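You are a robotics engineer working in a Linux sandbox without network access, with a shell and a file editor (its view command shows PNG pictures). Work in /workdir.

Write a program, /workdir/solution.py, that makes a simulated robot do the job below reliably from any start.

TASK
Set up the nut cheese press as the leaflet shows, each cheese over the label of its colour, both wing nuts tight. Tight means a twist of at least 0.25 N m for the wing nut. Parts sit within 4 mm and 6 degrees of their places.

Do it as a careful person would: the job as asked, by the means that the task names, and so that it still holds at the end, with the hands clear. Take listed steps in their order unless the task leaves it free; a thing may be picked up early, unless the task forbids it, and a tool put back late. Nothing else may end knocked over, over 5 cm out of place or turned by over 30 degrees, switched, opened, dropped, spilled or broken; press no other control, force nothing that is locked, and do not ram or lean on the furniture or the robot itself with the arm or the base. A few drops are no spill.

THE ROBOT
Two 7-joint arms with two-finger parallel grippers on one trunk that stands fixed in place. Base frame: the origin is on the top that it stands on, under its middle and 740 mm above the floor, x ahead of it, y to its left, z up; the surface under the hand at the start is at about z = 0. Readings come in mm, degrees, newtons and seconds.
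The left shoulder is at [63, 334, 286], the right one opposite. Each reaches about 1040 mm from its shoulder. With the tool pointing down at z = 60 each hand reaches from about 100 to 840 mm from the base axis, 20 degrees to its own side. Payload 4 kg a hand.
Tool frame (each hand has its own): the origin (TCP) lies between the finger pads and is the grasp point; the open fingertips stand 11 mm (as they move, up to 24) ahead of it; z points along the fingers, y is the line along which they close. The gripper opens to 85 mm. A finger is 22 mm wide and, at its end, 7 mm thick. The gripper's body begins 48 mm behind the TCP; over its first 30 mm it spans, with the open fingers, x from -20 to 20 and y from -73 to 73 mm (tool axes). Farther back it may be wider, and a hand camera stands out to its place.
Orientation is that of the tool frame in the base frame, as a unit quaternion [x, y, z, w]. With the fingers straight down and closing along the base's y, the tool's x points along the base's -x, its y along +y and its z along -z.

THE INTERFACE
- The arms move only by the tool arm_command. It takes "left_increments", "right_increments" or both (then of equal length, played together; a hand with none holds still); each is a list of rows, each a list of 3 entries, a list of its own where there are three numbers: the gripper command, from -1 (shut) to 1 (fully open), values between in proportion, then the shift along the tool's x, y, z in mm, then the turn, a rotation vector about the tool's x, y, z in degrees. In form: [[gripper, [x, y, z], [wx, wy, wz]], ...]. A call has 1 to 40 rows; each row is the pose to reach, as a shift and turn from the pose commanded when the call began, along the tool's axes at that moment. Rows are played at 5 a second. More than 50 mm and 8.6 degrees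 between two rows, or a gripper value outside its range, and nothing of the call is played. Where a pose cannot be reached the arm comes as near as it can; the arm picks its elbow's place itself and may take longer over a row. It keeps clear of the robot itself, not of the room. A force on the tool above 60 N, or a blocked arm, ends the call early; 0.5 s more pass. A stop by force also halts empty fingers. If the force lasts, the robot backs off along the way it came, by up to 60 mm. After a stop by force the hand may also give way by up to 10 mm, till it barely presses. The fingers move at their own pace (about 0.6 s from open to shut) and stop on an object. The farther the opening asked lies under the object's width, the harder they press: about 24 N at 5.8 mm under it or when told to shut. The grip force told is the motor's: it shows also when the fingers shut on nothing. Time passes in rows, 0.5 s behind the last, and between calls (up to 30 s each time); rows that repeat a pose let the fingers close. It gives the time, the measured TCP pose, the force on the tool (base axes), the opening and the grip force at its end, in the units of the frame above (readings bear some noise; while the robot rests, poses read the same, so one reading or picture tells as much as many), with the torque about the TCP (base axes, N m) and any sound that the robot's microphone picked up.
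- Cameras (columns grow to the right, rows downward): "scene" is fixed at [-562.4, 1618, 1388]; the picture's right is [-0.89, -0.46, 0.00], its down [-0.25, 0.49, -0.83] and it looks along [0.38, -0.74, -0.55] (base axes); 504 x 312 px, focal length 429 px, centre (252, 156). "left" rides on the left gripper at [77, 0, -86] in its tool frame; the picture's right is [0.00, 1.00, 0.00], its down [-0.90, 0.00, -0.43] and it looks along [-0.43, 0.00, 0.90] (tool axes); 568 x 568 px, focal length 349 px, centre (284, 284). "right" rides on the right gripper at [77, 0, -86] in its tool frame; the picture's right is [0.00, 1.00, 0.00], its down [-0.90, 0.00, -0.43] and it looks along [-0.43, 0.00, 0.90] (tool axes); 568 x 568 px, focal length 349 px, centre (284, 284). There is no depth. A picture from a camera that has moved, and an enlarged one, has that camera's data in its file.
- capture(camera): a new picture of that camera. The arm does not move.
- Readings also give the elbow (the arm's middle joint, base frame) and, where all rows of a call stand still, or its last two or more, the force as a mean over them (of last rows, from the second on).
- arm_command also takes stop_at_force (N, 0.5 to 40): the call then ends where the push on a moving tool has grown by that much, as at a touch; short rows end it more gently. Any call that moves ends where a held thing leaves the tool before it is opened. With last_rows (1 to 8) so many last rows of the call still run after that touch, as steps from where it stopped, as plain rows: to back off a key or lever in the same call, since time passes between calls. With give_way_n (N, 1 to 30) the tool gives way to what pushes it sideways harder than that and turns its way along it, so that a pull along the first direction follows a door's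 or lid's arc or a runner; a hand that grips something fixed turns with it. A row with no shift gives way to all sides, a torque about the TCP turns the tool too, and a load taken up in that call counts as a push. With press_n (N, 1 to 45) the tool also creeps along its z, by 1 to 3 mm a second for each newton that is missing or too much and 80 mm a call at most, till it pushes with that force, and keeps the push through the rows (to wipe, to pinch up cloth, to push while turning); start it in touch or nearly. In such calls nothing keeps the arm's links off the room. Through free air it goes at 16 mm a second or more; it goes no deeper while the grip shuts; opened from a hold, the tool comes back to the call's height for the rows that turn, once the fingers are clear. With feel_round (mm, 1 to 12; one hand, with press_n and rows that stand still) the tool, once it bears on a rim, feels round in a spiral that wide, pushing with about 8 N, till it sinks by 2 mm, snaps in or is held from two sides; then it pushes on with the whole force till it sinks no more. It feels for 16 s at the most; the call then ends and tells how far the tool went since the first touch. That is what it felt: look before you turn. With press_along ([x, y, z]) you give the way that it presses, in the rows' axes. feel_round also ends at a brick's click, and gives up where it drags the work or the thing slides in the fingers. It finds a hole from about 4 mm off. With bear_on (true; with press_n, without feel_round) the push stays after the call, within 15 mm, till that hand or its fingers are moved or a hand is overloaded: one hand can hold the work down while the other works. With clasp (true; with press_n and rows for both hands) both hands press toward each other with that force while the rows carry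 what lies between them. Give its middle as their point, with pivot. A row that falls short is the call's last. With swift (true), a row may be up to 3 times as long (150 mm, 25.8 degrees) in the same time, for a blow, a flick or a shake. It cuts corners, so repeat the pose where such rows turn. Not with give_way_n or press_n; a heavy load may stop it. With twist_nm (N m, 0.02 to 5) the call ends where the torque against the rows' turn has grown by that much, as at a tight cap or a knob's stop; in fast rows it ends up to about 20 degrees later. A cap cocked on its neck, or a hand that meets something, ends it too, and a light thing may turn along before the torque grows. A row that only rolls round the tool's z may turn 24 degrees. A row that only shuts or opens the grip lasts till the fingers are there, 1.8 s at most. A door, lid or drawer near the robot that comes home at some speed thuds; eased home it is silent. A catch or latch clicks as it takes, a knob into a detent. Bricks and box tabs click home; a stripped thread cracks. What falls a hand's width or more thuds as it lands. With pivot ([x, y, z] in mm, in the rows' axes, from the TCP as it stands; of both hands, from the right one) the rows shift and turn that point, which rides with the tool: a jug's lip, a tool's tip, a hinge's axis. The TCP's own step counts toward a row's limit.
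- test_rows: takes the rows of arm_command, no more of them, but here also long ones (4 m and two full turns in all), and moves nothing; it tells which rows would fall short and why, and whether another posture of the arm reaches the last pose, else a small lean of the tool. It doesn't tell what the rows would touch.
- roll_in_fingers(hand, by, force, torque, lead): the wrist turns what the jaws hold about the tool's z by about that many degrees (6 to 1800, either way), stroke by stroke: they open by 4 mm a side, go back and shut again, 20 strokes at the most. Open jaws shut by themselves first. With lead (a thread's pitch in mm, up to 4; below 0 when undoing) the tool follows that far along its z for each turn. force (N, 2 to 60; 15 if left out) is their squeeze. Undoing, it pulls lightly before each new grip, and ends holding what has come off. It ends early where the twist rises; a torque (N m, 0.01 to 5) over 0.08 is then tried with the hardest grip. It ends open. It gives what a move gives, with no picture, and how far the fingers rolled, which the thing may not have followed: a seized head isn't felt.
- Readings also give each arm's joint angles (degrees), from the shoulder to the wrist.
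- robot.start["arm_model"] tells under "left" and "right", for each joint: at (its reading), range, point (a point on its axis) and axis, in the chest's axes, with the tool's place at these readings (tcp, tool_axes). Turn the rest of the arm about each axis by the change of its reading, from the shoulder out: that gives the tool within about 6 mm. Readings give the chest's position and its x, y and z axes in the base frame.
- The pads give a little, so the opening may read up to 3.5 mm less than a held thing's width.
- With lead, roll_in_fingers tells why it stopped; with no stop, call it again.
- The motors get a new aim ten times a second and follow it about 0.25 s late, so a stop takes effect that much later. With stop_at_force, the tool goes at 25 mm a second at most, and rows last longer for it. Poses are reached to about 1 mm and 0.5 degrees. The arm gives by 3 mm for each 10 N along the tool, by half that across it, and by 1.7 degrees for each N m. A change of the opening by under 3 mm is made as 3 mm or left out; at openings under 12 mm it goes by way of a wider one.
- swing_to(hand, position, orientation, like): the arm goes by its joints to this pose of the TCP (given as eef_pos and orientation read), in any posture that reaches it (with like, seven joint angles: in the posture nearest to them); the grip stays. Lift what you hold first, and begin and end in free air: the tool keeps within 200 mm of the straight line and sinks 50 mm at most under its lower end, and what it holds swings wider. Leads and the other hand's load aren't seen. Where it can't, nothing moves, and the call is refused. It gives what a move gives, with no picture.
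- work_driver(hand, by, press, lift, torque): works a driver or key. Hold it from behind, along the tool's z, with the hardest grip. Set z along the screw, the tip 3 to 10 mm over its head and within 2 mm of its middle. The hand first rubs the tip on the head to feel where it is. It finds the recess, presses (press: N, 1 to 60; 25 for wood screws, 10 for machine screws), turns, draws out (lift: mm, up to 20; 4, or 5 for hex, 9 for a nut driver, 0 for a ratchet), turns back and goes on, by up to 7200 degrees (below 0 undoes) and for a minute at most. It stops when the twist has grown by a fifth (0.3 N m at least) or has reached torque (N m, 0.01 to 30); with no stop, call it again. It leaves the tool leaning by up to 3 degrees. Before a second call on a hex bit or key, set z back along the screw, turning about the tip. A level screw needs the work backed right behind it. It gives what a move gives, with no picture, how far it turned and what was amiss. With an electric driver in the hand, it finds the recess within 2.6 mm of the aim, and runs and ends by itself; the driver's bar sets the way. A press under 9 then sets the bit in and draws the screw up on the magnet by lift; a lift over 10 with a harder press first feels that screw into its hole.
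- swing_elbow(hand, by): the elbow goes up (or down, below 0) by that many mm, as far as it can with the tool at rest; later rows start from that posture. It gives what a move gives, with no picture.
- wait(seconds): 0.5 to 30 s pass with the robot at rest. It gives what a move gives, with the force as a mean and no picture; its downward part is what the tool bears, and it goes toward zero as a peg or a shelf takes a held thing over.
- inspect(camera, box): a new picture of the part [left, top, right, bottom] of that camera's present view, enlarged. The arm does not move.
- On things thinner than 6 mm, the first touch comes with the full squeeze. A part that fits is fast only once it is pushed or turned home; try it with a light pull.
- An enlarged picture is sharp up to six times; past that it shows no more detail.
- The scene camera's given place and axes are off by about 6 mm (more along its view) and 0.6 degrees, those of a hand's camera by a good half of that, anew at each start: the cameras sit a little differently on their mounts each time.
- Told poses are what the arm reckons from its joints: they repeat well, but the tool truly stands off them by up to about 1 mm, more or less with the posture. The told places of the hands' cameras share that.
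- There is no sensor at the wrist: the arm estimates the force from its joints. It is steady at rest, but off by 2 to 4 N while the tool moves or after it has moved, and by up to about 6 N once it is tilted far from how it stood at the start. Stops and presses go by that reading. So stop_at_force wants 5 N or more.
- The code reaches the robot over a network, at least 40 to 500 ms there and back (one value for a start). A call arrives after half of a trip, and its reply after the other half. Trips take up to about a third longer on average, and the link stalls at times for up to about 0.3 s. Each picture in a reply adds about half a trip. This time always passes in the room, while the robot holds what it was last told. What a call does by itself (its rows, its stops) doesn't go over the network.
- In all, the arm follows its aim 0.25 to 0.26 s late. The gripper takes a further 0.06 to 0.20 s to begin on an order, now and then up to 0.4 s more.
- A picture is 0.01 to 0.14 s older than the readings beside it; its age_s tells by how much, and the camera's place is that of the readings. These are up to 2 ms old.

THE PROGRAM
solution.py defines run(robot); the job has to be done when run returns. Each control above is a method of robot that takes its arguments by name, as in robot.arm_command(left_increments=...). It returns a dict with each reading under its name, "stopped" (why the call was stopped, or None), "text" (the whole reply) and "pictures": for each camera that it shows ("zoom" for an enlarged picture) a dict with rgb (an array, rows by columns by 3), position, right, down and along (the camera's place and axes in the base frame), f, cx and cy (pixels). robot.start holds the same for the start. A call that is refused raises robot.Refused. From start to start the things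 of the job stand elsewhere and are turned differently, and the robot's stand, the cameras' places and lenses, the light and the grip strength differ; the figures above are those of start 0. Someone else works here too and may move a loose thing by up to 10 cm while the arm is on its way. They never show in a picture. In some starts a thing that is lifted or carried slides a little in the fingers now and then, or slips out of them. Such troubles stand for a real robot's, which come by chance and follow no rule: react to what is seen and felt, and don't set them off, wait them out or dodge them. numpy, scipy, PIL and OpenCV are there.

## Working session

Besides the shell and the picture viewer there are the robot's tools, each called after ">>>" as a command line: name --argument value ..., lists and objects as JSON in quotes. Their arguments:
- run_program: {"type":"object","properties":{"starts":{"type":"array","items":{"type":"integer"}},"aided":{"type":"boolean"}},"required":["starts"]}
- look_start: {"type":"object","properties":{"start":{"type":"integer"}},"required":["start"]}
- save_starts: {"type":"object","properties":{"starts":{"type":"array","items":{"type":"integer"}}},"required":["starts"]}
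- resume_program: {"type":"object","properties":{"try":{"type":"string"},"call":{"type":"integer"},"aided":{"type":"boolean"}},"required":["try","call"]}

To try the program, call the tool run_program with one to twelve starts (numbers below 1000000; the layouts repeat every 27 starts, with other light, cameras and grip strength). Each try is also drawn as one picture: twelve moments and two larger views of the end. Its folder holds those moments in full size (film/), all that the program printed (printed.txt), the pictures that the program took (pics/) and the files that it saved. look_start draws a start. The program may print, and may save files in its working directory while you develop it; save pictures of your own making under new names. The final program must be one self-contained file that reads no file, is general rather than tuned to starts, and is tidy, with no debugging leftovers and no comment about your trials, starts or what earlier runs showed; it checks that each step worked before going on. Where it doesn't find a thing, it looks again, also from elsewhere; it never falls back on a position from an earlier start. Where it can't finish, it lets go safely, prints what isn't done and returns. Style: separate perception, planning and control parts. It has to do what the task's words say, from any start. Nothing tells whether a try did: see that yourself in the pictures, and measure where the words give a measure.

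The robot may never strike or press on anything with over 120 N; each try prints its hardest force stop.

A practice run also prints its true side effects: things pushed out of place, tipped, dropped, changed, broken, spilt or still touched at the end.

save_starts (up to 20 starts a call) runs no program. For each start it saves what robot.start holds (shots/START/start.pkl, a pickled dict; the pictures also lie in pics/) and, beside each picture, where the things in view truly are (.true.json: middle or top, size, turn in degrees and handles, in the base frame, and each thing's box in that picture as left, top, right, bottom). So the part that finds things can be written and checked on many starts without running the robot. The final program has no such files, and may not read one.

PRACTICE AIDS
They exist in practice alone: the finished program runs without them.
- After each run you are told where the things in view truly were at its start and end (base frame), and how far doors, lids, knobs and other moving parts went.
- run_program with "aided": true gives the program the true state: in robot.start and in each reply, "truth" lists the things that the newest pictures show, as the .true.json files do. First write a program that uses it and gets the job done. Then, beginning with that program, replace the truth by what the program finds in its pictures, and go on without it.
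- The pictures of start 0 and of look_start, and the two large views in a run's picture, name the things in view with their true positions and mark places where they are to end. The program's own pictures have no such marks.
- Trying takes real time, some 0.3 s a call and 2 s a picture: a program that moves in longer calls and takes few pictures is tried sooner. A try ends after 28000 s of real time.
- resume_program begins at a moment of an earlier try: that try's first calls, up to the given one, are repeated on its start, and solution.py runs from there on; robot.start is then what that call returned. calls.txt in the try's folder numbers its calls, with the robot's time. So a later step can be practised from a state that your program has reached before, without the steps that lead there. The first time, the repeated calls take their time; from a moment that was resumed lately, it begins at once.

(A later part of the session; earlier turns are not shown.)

>>> run_program --starts '[55,57,60,2,5,8,11,14,22,25,26,38]' --aided true

```text
start 55: the program ran to its end; ended at 958 s after 384 calls; force stops 0; side effects: none; picture: runs/025_start55/film.png
truly, at the start (base frame, mm): press slab middle [345.0, -20.0, 78.0], turned -90.0 degrees; drip pan middle [444.0, 309.0, 13.0], turned -85.0 degrees; drain plate middle [347.0, 386.0, 11.0], turned -85.0 degrees; cheese mould middle [260.0, 378.0, 28.0], turned -85.0 degrees; paprika nut cheese middle [270.0, -320.0, 16.0], turned -90.0 degrees; press plunger middle [348.0, -235.0, 24.0], turned -90.0 degrees; drain plate middle [354.0, 301.0, 11.0], turned -85.0 degrees; cheese mould middle [267.0, 294.0, 28.0], turned -85.0 degrees; plain nut cheese middle [270.0, -405.0, 16.0], turned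 -90.0 degrees; press plunger middle [348.0, -320.0, 24.0], turned -90.0 degrees; drain plate middle [361.0, 216.0, 11.0], turned -85.0 degrees; cheese mould middle [274.0, 209.0, 28.0], turned -85.0 degrees; herb nut cheese middle [270.0, -235.0, 16.0], turned -90.0 degrees; press plunger middle [348.0, -405.0, 24.0], turned -90.0 degrees; press bar middle [480.0, -320.0, 24.0], turned -90.0 degrees; press spring middle [449.0, -111.0, 15.0], turned -116.0 degrees
truly, at the end (base frame, mm): press slab middle [344.0, -20.0, 78.0], turned -90.0 degrees; drip pan middle [344.0, -21.0, 28.0], turned -89.0 degrees; drain plate middle [344.0, 45.0, 30.0], turned -85.0 degrees; cheese mould middle [343.0, 45.0, 55.0], turned -115.0 degrees; press plunger middle [345.0, -84.0, 81.0], turned -56.0 degrees; drain plate middle [344.0, -21.0, 30.0], turned -100.0 degrees; cheese mould middle [344.0, -20.0, 55.0], turned -55.0 degrees; press plunger middle [344.0, -19.0, 81.0], turned -90.0 degrees; drain plate middle [345.0, -86.0, 30.0], turned -100.0 degrees; cheese mould middle [345.0, -85.0, 55.0], turned -85.0 degrees; press plunger middle [342.0, 44.0, 81.0], turned -89.0 degrees; press bar middle [344.0, -20.0, 109.0], turned -90.0 degrees; wing nut middle [344.0, -136.0, 158.0], turned 119.0 degrees; wing nut middle [343.0, 96.0, 157.0], turned 2.0 degrees; cheese tray middle [370.0, -320.0, 8.0], turned -90.0 degrees; mould tray middle [359.0, 301.0, 7.0], turned -85.0 degrees
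Trying again: the fingers missed the plunger
The press is set up, with both wing nuts tight.

start 57: the program ran to its end; ended at 877 s after 375 calls; force stops 0; side effects: none; picture: runs/025_start57/film.png
truly, at the start (base frame, mm): press slab middle [345.0, -20.0, 78.0], turned -90.0 degrees; drip pan middle [455.0, 280.0, 13.0], turned -90.0 degrees; drain plate middle [365.0, 365.0, 11.0], turned -90.0 degrees; cheese mould middle [278.0, 365.0, 28.0], turned -90.0 degrees; paprika nut cheese middle [266.0, -332.0, 16.0], turned -92.0 degrees; press plunger middle [347.0, -249.0, 24.0], turned -92.0 degrees; drain plate middle [365.0, 280.0, 11.0], turned -90.0 degrees; cheese mould middle [278.0, 280.0, 28.0], turned -90.0 degrees; plain nut cheese middle [264.0, -417.0, 16.0], turned -92.0 degrees; press plunger middle [344.0, -334.0, 24.0], turned -92.0 degrees; drain plate middle [365.0, 195.0, 11.0], turned -90.0 degrees; cheese mould middle [278.0, 195.0, 28.0], turned -90.0 degrees; herb nut cheese middle [269.0, -247.0, 16.0], turned -92.0 degrees; press plunger middle [342.0, -419.0, 24.0], turned -92.0 degrees; press bar middle [483.0, -410.0, 24.0], turned 101.0 degrees; press spring middle [474.0, -81.0, 15.0], turned -143.0 degrees
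truly, at the end (base frame, mm): press slab middle [344.0, -20.0, 78.0], turned -90.0 degrees; drip pan middle [345.0, -20.0, 28.0], turned -90.0 degrees; drain plate middle [345.0, 45.0, 30.0], turned 14.0 degrees; cheese mould middle [344.0, 46.0, 55.0], turned -105.0 degrees; press plunger middle [346.0, -85.0, 81.0], turned -93.0 degrees; drain plate middle [345.0, -20.0, 30.0], turned -89.0 degrees; cheese mould middle [345.0, -20.0, 55.0], turned -90.0 degrees; press plunger middle [346.0, -20.0, 81.0], turned -92.0 degrees; drain plate middle [345.0, -86.0, 30.0], turned 165.0 degrees; cheese mould middle [345.0, -86.0, 55.0], turned -90.0 degrees; press bar middle [345.0, -20.0, 109.0], turned 90.0 degrees; cheese tray middle [366.0, -335.0, 8.0], turned -92.0 degrees; mould tray middle [370.0, 280.0, 7.0], turned -90.0 degrees; kitchen roll middle [660.0, 370.0, 115.0], turned -120.0 degrees; lid middle [665.0, -490.0, 126.0], turned -105.0 degrees; stoneware jar middle [665.0, -490.0, 61.0], turned -105.0 degrees
Trying again: the fingers missed the drain plate
The press is set up, with both wing nuts tight.

start 60: the program ran to its end; ended at 784 s after 366 calls; force stops 0; side effects: none; picture: runs/025_start60/film.png
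truly, at the start (base frame, mm): press slab middle [361.0, -18.0, 78.0], turned -94.0 degrees; drip pan middle [449.0, 299.0, 13.0], turned -93.0 degrees; drain plate middle [363.0, 389.0, 11.0], turned -93.0 degrees; cheese mould middle [276.0, 393.0, 28.0], turned -93.0 degrees; paprika nut cheese middle [270.0, -320.0, 16.0], turned -90.0 degrees; press plunger middle [348.0, -235.0, 24.0], turned -90.0 degrees; drain plate middle [359.0, 304.0, 11.0], turned -93.0 degrees; cheese mould middle [272.0, 308.0, 28.0], turned -93.0 degrees; plain nut cheese middle [270.0, -405.0, 16.0], turned -90.0 degrees; press plunger middle [348.0, -320.0, 24.0], turned -90.0 degrees; drain plate middle [355.0, 219.0, 11.0], turned -93.0 degrees; herb nut cheese middle [270.0, -235.0, 16.0], turned -90.0 degrees; press plunger middle [348.0, -405.0, 24.0], turned -90.0 degrees; press bar middle [459.0, -353.0, 24.0], turned -90.0 degrees; press spring middle [479.0, 115.0, 15.0], turned 166.0 degrees; press spring middle [418.0, -270.0, 19.0], turned -90.0 degrees
truly, at the end (base frame, mm): press slab middle [360.0, -18.0, 78.0], turned -94.0 degrees; drip pan middle [361.0, -19.0, 28.0], turned -93.0 degrees; drain plate middle [366.0, 47.0, 30.0], turned -81.0 degrees; cheese mould middle [366.0, 48.0, 55.0], turned -157.0 degrees; press plunger middle [357.0, -84.0, 81.0], turned -92.0 degrees; drain plate middle [361.0, -18.0, 30.0], turned -96.0 degrees; cheese mould middle [362.0, -17.0, 55.0], turned -82.0 degrees; press plunger middle [362.0, -17.0, 81.0], turned -92.0 degrees; drain plate middle [357.0, -84.0, 30.0], turned -97.0 degrees; cheese mould middle [357.0, -84.0, 55.0], turned -97.0 degrees; press plunger middle [365.0, 48.0, 81.0], turned -92.0 degrees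; press bar middle [361.0, -18.0, 109.0], turned -94.0 degrees; press spring middle [368.0, 98.0, 131.0], turned 168.0 degrees; cheese tray middle [370.0, -320.0, 8.0], turned -90.0 degrees; mould tray middle [364.0, 304.0, 7.0], turned -93.0 degrees; kitchen roll middle [660.0, 370.0, 115.0], turned -120.0 degrees
The press is set up, with both wing nuts tight.

start 2: the program ran to its end; ended at 427 s after 173 calls; force stops 0; side effects: none; picture: runs/025_start2/film.png
truly, at the start (base frame, mm): press slab middle [383.0, -27.0, 78.0], turned -84.0 degrees; drip pan middle [447.0, 284.0, 13.0], turned -90.0 degrees; drain plate middle [357.0, 369.0, 11.0], turned -90.0 degrees; cheese mould middle [270.0, 368.0, 28.0], turned -90.0 degrees; paprika nut cheese middle [270.0, -320.0, 16.0], turned -90.0 degrees; press plunger middle [348.0, -235.0, 24.0], turned -90.0 degrees; drain plate middle [357.0, 284.0, 11.0], turned -90.0 degrees; cheese mould middle [270.0, 283.0, 28.0], turned -90.0 degrees; plain nut cheese middle [270.0, -405.0, 16.0], turned -90.0 degrees; press plunger middle [348.0, -320.0, 24.0], turned -90.0 degrees; drain plate middle [357.0, 199.0, 11.0], turned -90.0 degrees; cheese mould middle [270.0, 198.0, 28.0], turned -90.0 degrees; herb nut cheese middle [270.0, -235.0, 16.0], turned -90.0 degrees; press plunger middle [348.0, -405.0, 24.0], turned -90.0 degrees; press bar middle [480.0, -320.0, 24.0], turned -90.0 degrees; press spring middle [418.0, -215.0, 19.0], turned -90.0 degrees
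truly, at the end (base frame, mm): press slab middle [383.0, -27.0, 78.0], turned -84.0 degrees; drip pan middle [384.0, -28.0, 28.0], turned -84.0 degrees; drain plate middle [377.0, 37.0, 30.0], turned -18.0 degrees; cheese mould middle [376.0, 38.0, 55.0], turned -113.0 degrees; paprika nut cheese middle [270.0, -320.0, 16.0], turned -90.0 degrees; press plunger middle [348.0, -235.0, 24.0], turned -90.0 degrees; drain plate middle [384.0, -27.0, 30.0], turned -84.0 degrees; cheese mould middle [383.0, -27.0, 55.0], turned -139.0 degrees; plain nut cheese middle [270.0, -405.0, 16.0], turned -90.0 degrees; press plunger middle [348.0, -320.0, 24.0], turned -90.0 degrees; drain plate middle [390.0, -93.0, 30.0], turned -99.0 degrees; cheese mould middle [389.0, -93.0, 55.0], turned -95.0 degrees; herb nut cheese middle [270.0, -235.0, 16.0], turned -90.0 degrees; press plunger middle [348.0, -405.0, 24.0], turned -90.0 degrees; press bar middle [480.0, -320.0, 24.0], turned -90.0 degrees; press spring middle [418.0, -215.0, 19.0], turned -90.0 degrees
Trying again: DRILL drop of the drip pan
Trying again: DRILL drop of the drain plate
Trying again: DRILL drop of the drain plate
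Trying again: DRILL drop of the mould
Trying again: DRILL drop of the mould
Trying again: DRILL drop of the mould
Not done, as DRILL OVER (parts not in place: bar, plunger, plunger, plunger, cheese, cheese, cheese, spring, spring, wing nut, wing nut; wing nuts not tight: 2)

start 5: the program ran to its end; ended at 571 s after 185 calls; force stops 0; side effects: none; picture: runs/025_start5/film.png
truly, at the start (base frame, mm): press slab middle [352.0, -22.0, 78.0], turned -92.0 degrees; drip pan middle [432.0, 289.0, 13.0], turned -87.0 degrees; drain plate middle [337.0, 369.0, 11.0], turned -87.0 degrees; cheese mould middle [251.0, 364.0, 28.0], turned -87.0 degrees; paprika nut cheese middle [265.0, -328.0, 16.0], turned -92.0 degrees; press plunger middle [346.0, -246.0, 24.0], turned -92.0 degrees; drain plate middle [342.0, 284.0, 11.0], turned -87.0 degrees; cheese mould middle [256.0, 279.0, 28.0], turned -87.0 degrees; plain nut cheese middle [261.0, -413.0, 16.0], turned -92.0 degrees; press plunger middle [343.0, -331.0, 24.0], turned -92.0 degrees; drain plate middle [347.0, 199.0, 11.0], turned -87.0 degrees; cheese mould middle [260.0, 194.0, 28.0], turned -87.0 degrees; herb nut cheese middle [269.0, -243.0, 16.0], turned -92.0 degrees; press plunger middle [339.0, -416.0, 24.0], turned -92.0 degrees; press bar middle [475.0, -337.0, 24.0], turned -92.0 degrees; press spring middle [456.0, -77.0, 15.0], turned -168.0 degrees
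truly, at the end (base frame, mm): press slab middle [352.0, -22.0, 78.0], turned -92.0 degrees; drip pan middle [352.0, -23.0, 28.0], turned -92.0 degrees; drain plate middle [356.0, 43.0, 30.0], turned -142.0 degrees; cheese mould middle [356.0, 42.0, 55.0], turned -149.0 degrees; paprika nut cheese middle [265.0, -328.0, 16.0], turned -92.0 degrees; press plunger middle [346.0, -246.0, 24.0], turned -92.0 degrees; drain plate middle [353.0, -23.0, 30.0], turned -89.0 degrees; cheese mould middle [353.0, -23.0, 55.0], turned -104.0 degrees; plain nut cheese middle [261.0, -413.0, 16.0], turned -92.0 degrees; press plunger middle [343.0, -331.0, 24.0], turned -92.0 degrees; drain plate middle [350.0, -88.0, 30.0], turned 29.0 degrees; cheese mould middle [350.0, -87.0, 55.0], turned 23.0 degrees; herb nut cheese middle [269.0, -243.0, 16.0], turned -92.0 degrees; press plunger middle [339.0, -416.0, 24.0], turned -92.0 degrees; press bar middle [475.0, -337.0, 24.0], turned -92.0 degrees; press spring middle [455.0, -78.0, 15.0], turned -169.0 degrees
Trying again: DRILL drop of the drip pan
Trying again: DRILL drop of the drain plate
Trying again: DRILL drop of the drain plate
Trying again: the fingers have no room at the drain plate
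Trying again: the fingers have no room at the drain plate
Trying again: DRILL drop of the mould
Trying again: the mould is not where it was
Not done, as DRILL OVER (parts not in place: bar, plunger, plunger, plunger, cheese, cheese, cheese, spring, spring, wing nut, wing nut; wing nuts not tight: 2)

start 8: the program ran to its end; ended at 512 s after 123 calls; force stops 0; side effects: none; picture: runs/025_start8/film.png
truly, at the start (base frame, mm): press slab middle [345.0, -20.0, 78.0], turned -90.0 degrees; drip pan middle [449.0, 289.0, 13.0], turned -87.0 degrees; drain plate middle [355.0, 369.0, 11.0], turned -87.0 degrees; cheese mould middle [268.0, 365.0, 28.0], turned -87.0 degrees; paprika nut cheese middle [265.0, -322.0, 16.0], turned -90.0 degrees; press plunger middle [343.0, -237.0, 24.0], turned -90.0 degrees; drain plate middle [359.0, 284.0, 11.0], turned -87.0 degrees; cheese mould middle [272.0, 280.0, 28.0], turned -87.0 degrees; plain nut cheese middle [266.0, -407.0, 16.0], turned -90.0 degrees; press plunger middle [343.0, -322.0, 24.0], turned -90.0 degrees; drain plate middle [363.0, 199.0, 11.0], turned -87.0 degrees; herb nut cheese middle [265.0, -237.0, 16.0], turned -90.0 degrees; press plunger middle [344.0, -407.0, 24.0], turned -90.0 degrees; press bar middle [475.0, -321.0, 24.0], turned -90.0 degrees; press spring middle [477.0, -56.0, 15.0], turned 39.0 degrees; press spring middle [413.0, -271.0, 19.0], turned -90.0 degrees
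truly, at the end (base frame, mm): press slab middle [345.0, -20.0, 78.0], turned -90.0 degrees; drip pan middle [437.0, 16.0, 25.0], turned -91.0 degrees; drain plate middle [355.0, 369.0, 11.0], turned -87.0 degrees; cheese mould middle [268.0, 365.0, 28.0], turned -87.0 degrees; paprika nut cheese middle [265.0, -322.0, 16.0], turned -90.0 degrees; press plunger middle [343.0, -237.0, 24.0], turned -90.0 degrees; drain plate middle [359.0, 284.0, 11.0], turned -87.0 degrees; cheese mould middle [272.0, 280.0, 28.0], turned -87.0 degrees; plain nut cheese middle [266.0, -407.0, 16.0], turned -90.0 degrees; press plunger middle [343.0, -322.0, 24.0], turned -90.0 degrees; drain plate middle [363.0, 199.0, 11.0], turned -87.0 degrees; herb nut cheese middle [265.0, -237.0, 16.0], turned -90.0 degrees; press plunger middle [344.0, -407.0, 24.0], turned -90.0 degrees; press bar middle [475.0, -321.0, 24.0], turned -90.0 degrees; press spring middle [413.0, -271.0, 19.0], turned -90.0 degrees; wing nut middle [413.0, -339.0, 15.0], turned -90.0 degrees
Trying again: DRILL drop of the drip pan
Trying again: the fingers have no room at the drip pan
Trying again: the fingers have no room at the drip pan
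Trying again: the fingers have no room at the drip pan
Trying again: the fingers have no room at the drip pan
Trying again: the fingers have no room at the drip pan
Trying again: the fingers have no room at the drip pan
Trying again: the fingers have no room at the drip pan
Trying again: the fingers have no room at the drip pan
Trying again: the fingers have no room at the drip pan
Not done, as the drip pan will not go into its place (parts not in place: drip pan, drain plate, drain plate, drain plate, mould, mould, mould, bar, plunger, plunger, plunger, cheese, cheese, cheese, spring, spring, wing nut, wing nut; wing nuts not tight: 2)

start 11: the program ran to its end; ended at 466 s after 228 calls; force stops 0; side effects: none; picture: runs/025_start11/film.png
truly, at the start (base frame, mm): press slab middle [347.0, -20.0, 78.0], turned -91.0 degrees; drip pan middle [436.0, 292.0, 13.0], turned -92.0 degrees; drain plate middle [349.0, 380.0, 11.0], turned -92.0 degrees; cheese mould middle [262.0, 382.0, 28.0], turned -92.0 degrees; paprika nut cheese middle [270.0, -320.0, 16.0], turned -90.0 degrees; press plunger middle [348.0, -235.0, 24.0], turned -90.0 degrees; drain plate middle [346.0, 295.0, 11.0], turned -92.0 degrees; cheese mould middle [259.0, 297.0, 28.0], turned -92.0 degrees; plain nut cheese middle [270.0, -405.0, 16.0], turned -90.0 degrees; press plunger middle [348.0, -320.0, 24.0], turned -90.0 degrees; drain plate middle [344.0, 210.0, 11.0], turned -92.0 degrees; herb nut cheese middle [270.0, -235.0, 16.0], turned -90.0 degrees; press plunger middle [348.0, -405.0, 24.0], turned -90.0 degrees; press bar middle [517.0, -382.0, 22.0], turned 73.0 degrees; press spring middle [445.0, 38.0, 15.0], turned -23.0 degrees; press spring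 middle [418.0, -270.0, 19.0], turned -90.0 degrees
truly, at the end (base frame, mm): press slab middle [347.0, -20.0, 78.0], turned -91.0 degrees; drip pan middle [347.0, -21.0, 28.0], turned -91.0 degrees; drain plate middle [348.0, 44.0, 30.0], turned -93.0 degrees; cheese mould middle [348.0, 45.0, 55.0], turned -127.0 degrees; press plunger middle [346.0, -88.0, 81.0], turned -89.0 degrees; drain plate middle [346.0, -21.0, 30.0], turned -93.0 degrees; cheese mould middle [347.0, -20.0, 55.0], turned -64.0 degrees; press plunger middle [347.0, -20.0, 81.0], turned -100.0 degrees; drain plate middle [346.0, -88.0, 30.0], turned 87.0 degrees; cheese mould middle [347.0, -87.0, 55.0], turned 12.0 degrees; press plunger middle [349.0, 45.0, 81.0], turned -95.0 degrees; press bar middle [517.0, -382.0, 22.0], turned 73.0 degrees; press spring middle [445.0, 38.0, 15.0], turned -23.0 degrees; press spring middle [418.0, -270.0, 19.0], turned -90.0 degrees; wing nut middle [418.0, -338.0, 15.0], turned -90.0 degrees; wing nut middle [418.0, -412.0, 15.0], turned -90.0 degrees
Trying again: DRILL drop of the cheese
Trying again: DRILL drop of the cheese
Trying again: DRILL drop of the cheese
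Trying again: DRILL drop of the plunger
Trying again: DRILL drop of the plunger
Not done, as DRILL OVER (parts not in place: bar, spring, spring, wing nut, wing nut; wing nuts not tight: 2)

start 14: the program ran to its end; ended at 1011 s after 274 calls; force stops 0; side effects: none; picture: runs/025_start14/film.png
truly, at the start (base frame, mm): press slab middle [345.0, -20.0, 78.0], turned -90.0 degrees; drip pan middle [453.0, 300.0, 13.0], turned -89.0 degrees; drain plate middle [361.0, 383.0, 11.0], turned -89.0 degrees; cheese mould middle [274.0, 381.0, 28.0], turned -89.0 degrees; paprika nut cheese middle [270.0, -320.0, 16.0], turned -90.0 degrees; press plunger middle [348.0, -235.0, 24.0], turned -90.0 degrees; drain plate middle [363.0, 298.0, 11.0], turned -89.0 degrees; cheese mould middle [276.0, 296.0, 28.0], turned -89.0 degrees; plain nut cheese middle [270.0, -405.0, 16.0], turned -90.0 degrees; press plunger middle [348.0, -320.0, 24.0], turned -90.0 degrees; drain plate middle [364.0, 213.0, 11.0], turned -89.0 degrees; cheese mould middle [277.0, 211.0, 28.0], turned -89.0 degrees; herb nut cheese middle [270.0, -235.0, 16.0], turned -90.0 degrees; press plunger middle [348.0, -405.0, 24.0], turned -90.0 degrees; press bar middle [480.0, -320.0, 24.0], turned -90.0 degrees; press spring middle [461.0, -43.0, 15.0], turned 132.0 degrees
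truly, at the end (base frame, mm): press slab middle [345.0, -20.0, 78.0], turned -90.0 degrees; drip pan middle [346.0, -21.0, 28.0], turned -90.0 degrees; drain plate middle [346.0, 45.0, 30.0], turned -179.0 degrees; cheese mould middle [345.0, 45.0, 55.0], turned -104.0 degrees; press plunger middle [347.0, -86.0, 81.0], turned -69.0 degrees; drain plate middle [346.0, -20.0, 30.0], turned -103.0 degrees; cheese mould middle [346.0, -21.0, 55.0], turned -89.0 degrees; press plunger middle [346.0, -20.0, 81.0], turned -83.0 degrees; drain plate middle [346.0, -87.0, 30.0], turned -103.0 degrees; cheese mould middle [346.0, -86.0, 55.0], turned -89.0 degrees; press plunger middle [345.0, 44.0, 81.0], turned -110.0 degrees; press bar middle [480.0, -320.0, 24.0], turned -90.0 degrees; press spring middle [461.0, -43.0, 15.0], turned 132.0 degrees; press spring middle [418.0, -270.0, 19.0], turned -90.0 degrees; wing nut middle [418.0, -338.0, 15.0], turned -90.0 degrees; wing nut middle [418.0, -412.0, 15.0], turned -90.0 degrees
Trying again: DRILL drop of the cheese
Trying again: DRILL drop of the plunger
Trying again: the plunger is not where it was
Trying again: DRILL drop of the plunger
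Trying again: DRILL drop of the plunger
Not done, as DRILL OVER (parts not in place: bar, spring, spring, wing nut, wing nut; wing nuts not tight: 2)

start 22: the program ran to its end; ended at 875 s after 239 calls; force stops 0; side effects: pr cheese2 broken; picture: runs/025_start22/film.png
truly, at the start (base frame, mm): press slab middle [370.0, -16.0, 78.0], turned -94.0 degrees; drip pan middle [451.0, 296.0, 13.0], turned -90.0 degrees; drain plate middle [361.0, 380.0, 11.0], turned -90.0 degrees; cheese mould middle [274.0, 380.0, 28.0], turned -90.0 degrees; paprika nut cheese middle [270.0, -320.0, 16.0], turned -90.0 degrees; press plunger middle [348.0, -235.0, 24.0], turned -90.0 degrees; drain plate middle [361.0, 295.0, 11.0], turned -90.0 degrees; cheese mould middle [274.0, 295.0, 28.0], turned -90.0 degrees; plain nut cheese middle [270.0, -405.0, 16.0], turned -90.0 degrees; press plunger middle [348.0, -320.0, 24.0], turned -90.0 degrees; drain plate middle [362.0, 210.0, 11.0], turned -90.0 degrees; cheese mould middle [275.0, 210.0, 28.0], turned -90.0 degrees; herb nut cheese middle [270.0, -235.0, 16.0], turned -90.0 degrees; press plunger middle [348.0, -405.0, 24.0], turned -90.0 degrees; press bar middle [493.0, -363.0, 24.0], turned 95.0 degrees; press spring middle [466.0, 37.0, 15.0], turned 103.0 degrees
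truly, at the end (base frame, mm): press slab middle [370.0, -16.0, 78.0], turned -94.0 degrees; drip pan middle [370.0, -16.0, 28.0], turned -94.0 degrees; drain plate middle [375.0, 49.0, 30.0], turned -94.0 degrees; cheese mould middle [375.0, 49.0, 55.0], turned -124.0 degrees; paprika nut cheese middle [270.0, -320.0, 16.0], turned -90.0 degrees; press plunger middle [348.0, -235.0, 24.0], turned -90.0 degrees; drain plate middle [371.0, -15.0, 30.0], turned -79.0 degrees; cheese mould middle [372.0, -14.0, 55.0], turned -80.0 degrees; plain nut cheese middle [335.0, -46.0, 49.0], turned -102.0 degrees; press plunger middle [348.0, -320.0, 24.0], turned -90.0 degrees; drain plate middle [366.0, -83.0, 30.0], turned 177.0 degrees; cheese mould middle [367.0, -83.0, 55.0], turned -4.0 degrees; press plunger middle [348.0, -405.0, 24.0], turned -90.0 degrees; press bar middle [493.0, -363.0, 24.0], turned 95.0 degrees; press spring middle [466.0, 37.0, 15.0], turned 103.0 degrees; press spring middle [418.0, -270.0, 19.0], turned -90.0 degrees
Trying again: DRILL drop of the cheese
Trying again: the fingers missed the cheese
Trying again: stopped in row 4 (right hand): the held thing left the tool; the commanded pose is now the measured one
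Trying again: the fingers missed the cheese
Trying again: the fingers missed the cheese
Trying again: the fingers missed the cheese
Trying again: the cheese slipped out
Trying again: DRILL drop of the cheese
Trying again: the cheese is not where it was
Trying again: the fingers have no room at the cheese
Trying again: the fingers have no room at the cheese
Trying again: the fingers have no room at the cheese
Trying again: the fingers have no room at the cheese
Trying again: the fingers have no room at the cheese
Trying again: the fingers have no room at the cheese
Trying again: the fingers have no room at the cheese
Trying again: the fingers have no room at the cheese
Not done, as the cheese will not go into its place (parts not in place: bar, plunger, plunger, plunger, cheese, cheese, spring, spring, wing nut, wing nut; wing nuts not tight: 2)

start 25: the program ran to its end; ended at 1152 s after 353 calls; force stops 0; side effects: none; picture: runs/025_start25/film.png
truly, at the start (base frame, mm): press slab middle [345.0, -20.0, 78.0], turned -90.0 degrees; drip pan middle [442.0, 304.0, 13.0], turned -95.0 degrees; drain plate middle [359.0, 396.0, 11.0], turned -95.0 degrees; cheese mould middle [272.0, 403.0, 28.0], turned -95.0 degrees; paprika nut cheese middle [270.0, -320.0, 16.0], turned -90.0 degrees; press plunger middle [348.0, -235.0, 24.0], turned -90.0 degrees; drain plate middle [352.0, 311.0, 11.0], turned -95.0 degrees; cheese mould middle [265.0, 318.0, 28.0], turned -95.0 degrees; plain nut cheese middle [270.0, -405.0, 16.0], turned -90.0 degrees; press plunger middle [348.0, -320.0, 24.0], turned -90.0 degrees; drain plate middle [345.0, 227.0, 11.0], turned -95.0 degrees; cheese mould middle [258.0, 234.0, 28.0], turned -95.0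 degrees; herb nut cheese middle [270.0, -235.0, 16.0], turned -90.0 degrees; press plunger middle [348.0, -405.0, 24.0], turned -90.0 degrees; press bar middle [472.0, -386.0, 24.0], turned 92.0 degrees; press spring middle [433.0, -70.0, 15.0], turned 43.0 degrees
truly, at the end (base frame, mm): press slab middle [345.0, -20.0, 78.0], turned -90.0 degrees; drip pan middle [345.0, -20.0, 28.0], turned -90.0 degrees; drain plate middle [345.0, 46.0, 30.0], turned -94.0 degrees; cheese mould middle [344.0, 46.0, 55.0], turned 176.0 degrees; press plunger middle [346.0, -84.0, 81.0], turned -91.0 degrees; drain plate middle [345.0, -19.0, 30.0], turned -109.0 degrees; cheese mould middle [345.0, -20.0, 55.0], turned -65.0 degrees; press plunger middle [345.0, -19.0, 81.0], turned -92.0 degrees; drain plate middle [345.0, -85.0, 30.0], turned -109.0 degrees; cheese mould middle [346.0, -85.0, 55.0], turned -80.0 degrees; press plunger middle [345.0, 46.0, 81.0], turned -92.0 degrees; press bar middle [346.0, -20.0, 109.0], turned 90.0 degrees; press spring middle [346.0, -136.0, 133.0], turned -143.0 degrees; wing nut middle [418.0, -338.0, 15.0], turned -90.0 degrees; wing nut middle [418.0, -412.0, 15.0], turned -90.0 degrees; cheese tray middle [370.0, -320.0, 8.0], turned -90.0 degrees
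Trying again: DRILL drop of the bar
Trying again: DRILL drop of the spring
Trying again: stopped in row 3 (right hand): the held thing left the tool; the commanded pose is now the measured one
Trying again: stopped in row 3 (right hand): the held thing left the tool; the commanded pose is now the measured one
Trying again: DRILL drop of the spring
Trying again: the fingers have no room at the spring
Trying again: the fingers have no room at the spring
Trying again: the fingers have no room at the spring
Trying again: the fingers have no room at the spring
Trying again: the fingers have no room at the spring
Trying again: the fingers have no room at the spring
Trying again: the fingers have no room at the spring
Trying again: the fingers have no room at the spring
Trying again: the fingers have no room at the spring
Not done, as the spring will not go into its place (parts not in place: spring, wing nut, wing nut; wing nuts not tight: 2)

start 26: the program ran to its end; ended at 1411 s after 440 calls; force stops 0; side effects: none; picture: runs/025_start26/film.png
truly, at the start (base frame, mm): press slab middle [371.0, -12.0, 78.0], turned -84.0 degrees; drip pan middle [436.0, 298.0, 13.0], turned -86.0 degrees; drain plate middle [341.0, 377.0, 11.0], turned -86.0 degrees; cheese mould middle [254.0, 371.0, 28.0], turned -86.0 degrees; paprika nut cheese middle [264.0, -323.0, 16.0], turned -90.0 degrees; press plunger middle [342.0, -238.0, 24.0], turned -90.0 degrees; drain plate middle [346.0, 292.0, 11.0], turned -86.0 degrees; cheese mould middle [260.0, 286.0, 28.0], turned -86.0 degrees; plain nut cheese middle [264.0, -408.0, 16.0], turned -90.0 degrees; press plunger middle [342.0, -323.0, 24.0], turned -90.0 degrees; drain plate middle [352.0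, 207.0, 11.0], turned -86.0 degrees; herb nut cheese middle [264.0, -238.0, 16.0], turned -90.0 degrees; press plunger middle [342.0, -408.0, 24.0], turned -90.0 degrees; press bar middle [474.0, -323.0, 24.0], turned -90.0 degrees; press spring middle [433.0, -234.0, 19.0], turned 16.0 degrees; press spring middle [412.0, -273.0, 19.0], turned -90.0 degrees
truly, at the end (base frame, mm): press slab middle [371.0, -12.0, 78.0], turned -84.0 degrees; drip pan middle [370.0, -13.0, 28.0], turned -84.0 degrees; drain plate middle [365.0, 53.0, 30.0], turned -5.0 degrees; cheese mould middle [365.0, 52.0, 55.0], turned -126.0 degrees; press plunger middle [378.0, -77.0, 81.0], turned -99.0 degrees; drain plate middle [370.0, -12.0, 30.0], turned -65.0 degrees; cheese mould middle [371.0, -12.0, 55.0], turned -50.0 degrees; press plunger middle [371.0, -12.0, 81.0], turned -87.0 degrees; drain plate middle [377.0, -78.0, 30.0], turned -72.0 degrees; cheese mould middle [378.0, -77.0, 55.0], turned -65.0 degrees; press plunger middle [364.0, 53.0, 81.0], turned -86.0 degrees; press bar middle [371.0, -11.0, 109.0], turned -84.0 degrees; press spring middle [382.0, -127.0, 132.0], turned 34.0 degrees; press spring middle [360.0, 103.0, 132.0], turned -95.0 degrees; wing nut middle [382.0, -127.0, 164.0], turned -56.0 degrees; wing nut middle [451.0, -279.0, 15.0], turned -23.0 degrees
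Trying again: the fingers missed the drain plate
Trying again: DRILL drop of the bar
Trying again: DRILL drop of the spring
Trying again: DRILL drop of the spring
Trying again: DRILL drop of the wing nut
Trying again: DRILL drop of the wing nut
Trying again: the fingers missed the wing nut
Trying again: the fingers missed the wing nut
Trying again: the fingers missed the wing nut
Trying again: the fingers missed the wing nut
Trying again: the fingers missed the wing nut
Trying again: the fingers missed the wing nut
Trying again: the fingers missed the wing nut
Trying again: the fingers missed the wing nut
Trying again: the fingers missed the wing nut
Not done, as the wing nut will not go into its place (parts not in place: wing nut; wing nuts not tight: 2)

start 38: the program ran to its end; ended at 746 s after 325 calls; force stops 0; side effects: none; picture: runs/025_start38/film.png
truly, at the start (base frame, mm): press slab middle [347.0, -20.0, 78.0], turned -91.0 degrees; drip pan middle [436.0, 292.0, 13.0], turned -92.0 degrees; drain plate middle [349.0, 380.0, 11.0], turned -92.0 degrees; cheese mould middle [262.0, 382.0, 28.0], turned -92.0 degrees; paprika nut cheese middle [270.0, -320.0, 16.0], turned -90.0 degrees; press plunger middle [348.0, -235.0, 24.0], turned -90.0 degrees; drain plate middle [346.0, 295.0, 11.0], turned -92.0 degrees; cheese mould middle [259.0, 297.0, 28.0], turned -92.0 degrees; press plunger middle [348.0, -320.0, 24.0], turned -90.0 degrees; drain plate middle [344.0, 210.0, 11.0], turned -92.0 degrees; cheese mould middle [257.0, 212.0, 28.0], turned -92.0 degrees; herb nut cheese middle [270.0, -235.0, 16.0], turned -90.0 degrees; press plunger middle [348.0, -405.0, 24.0], turned -90.0 degrees; press bar middle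 [517.0, -382.0, 22.0], turned 73.0 degrees; press spring middle [445.0, 38.0, 15.0], turned -22.0 degrees; press spring middle [418.0, -270.0, 19.0], turned -90.0 degrees
truly, at the end (base frame, mm): press slab middle [347.0, -20.0, 78.0], turned -91.0 degrees; drip pan middle [347.0, -21.0, 28.0], turned -91.0 degrees; drain plate middle [349.0, 45.0, 30.0], turned -78.0 degrees; cheese mould middle [349.0, 46.0, 55.0], turned -124.0 degrees; press plunger middle [346.0, -85.0, 81.0], turned -89.0 degrees; drain plate middle [347.0, -21.0, 30.0], turned -93.0 degrees; cheese mould middle [347.0, -20.0, 55.0], turned -63.0 degrees; press plunger middle [347.0, -20.0, 81.0], turned -90.0 degrees; drain plate middle [346.0, -86.0, 30.0], turned -93.0 degrees; cheese mould middle [346.0, -85.0, 55.0], turned -78.0 degrees; press plunger middle [349.0, 47.0, 81.0], turned -89.0 degrees; press bar middle [347.0, -20.0, 109.0], turned 89.0 degrees; press spring middle [350.0, 96.0, 133.0], turned 96.0 degrees; press spring middle [344.0, -136.0, 132.0], turned -29.0 degrees; wing nut middle [344.0, -136.0, 164.0], turned -54.0 degrees; wing nut middle [349.0, 96.0, 165.0], turned -33.0 degrees
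Trying again: DRILL drop of the bar
Trying again: DRILL drop of the spring
Trying again: DRILL drop of the spring
Trying again: DRILL drop of the wing nut
Trying again: the wing nut is not where it was
Trying again: DRILL drop of the wing nut
Not done, as DRILL OVER (parts not in place: none; wing nuts not tight: 2)
```

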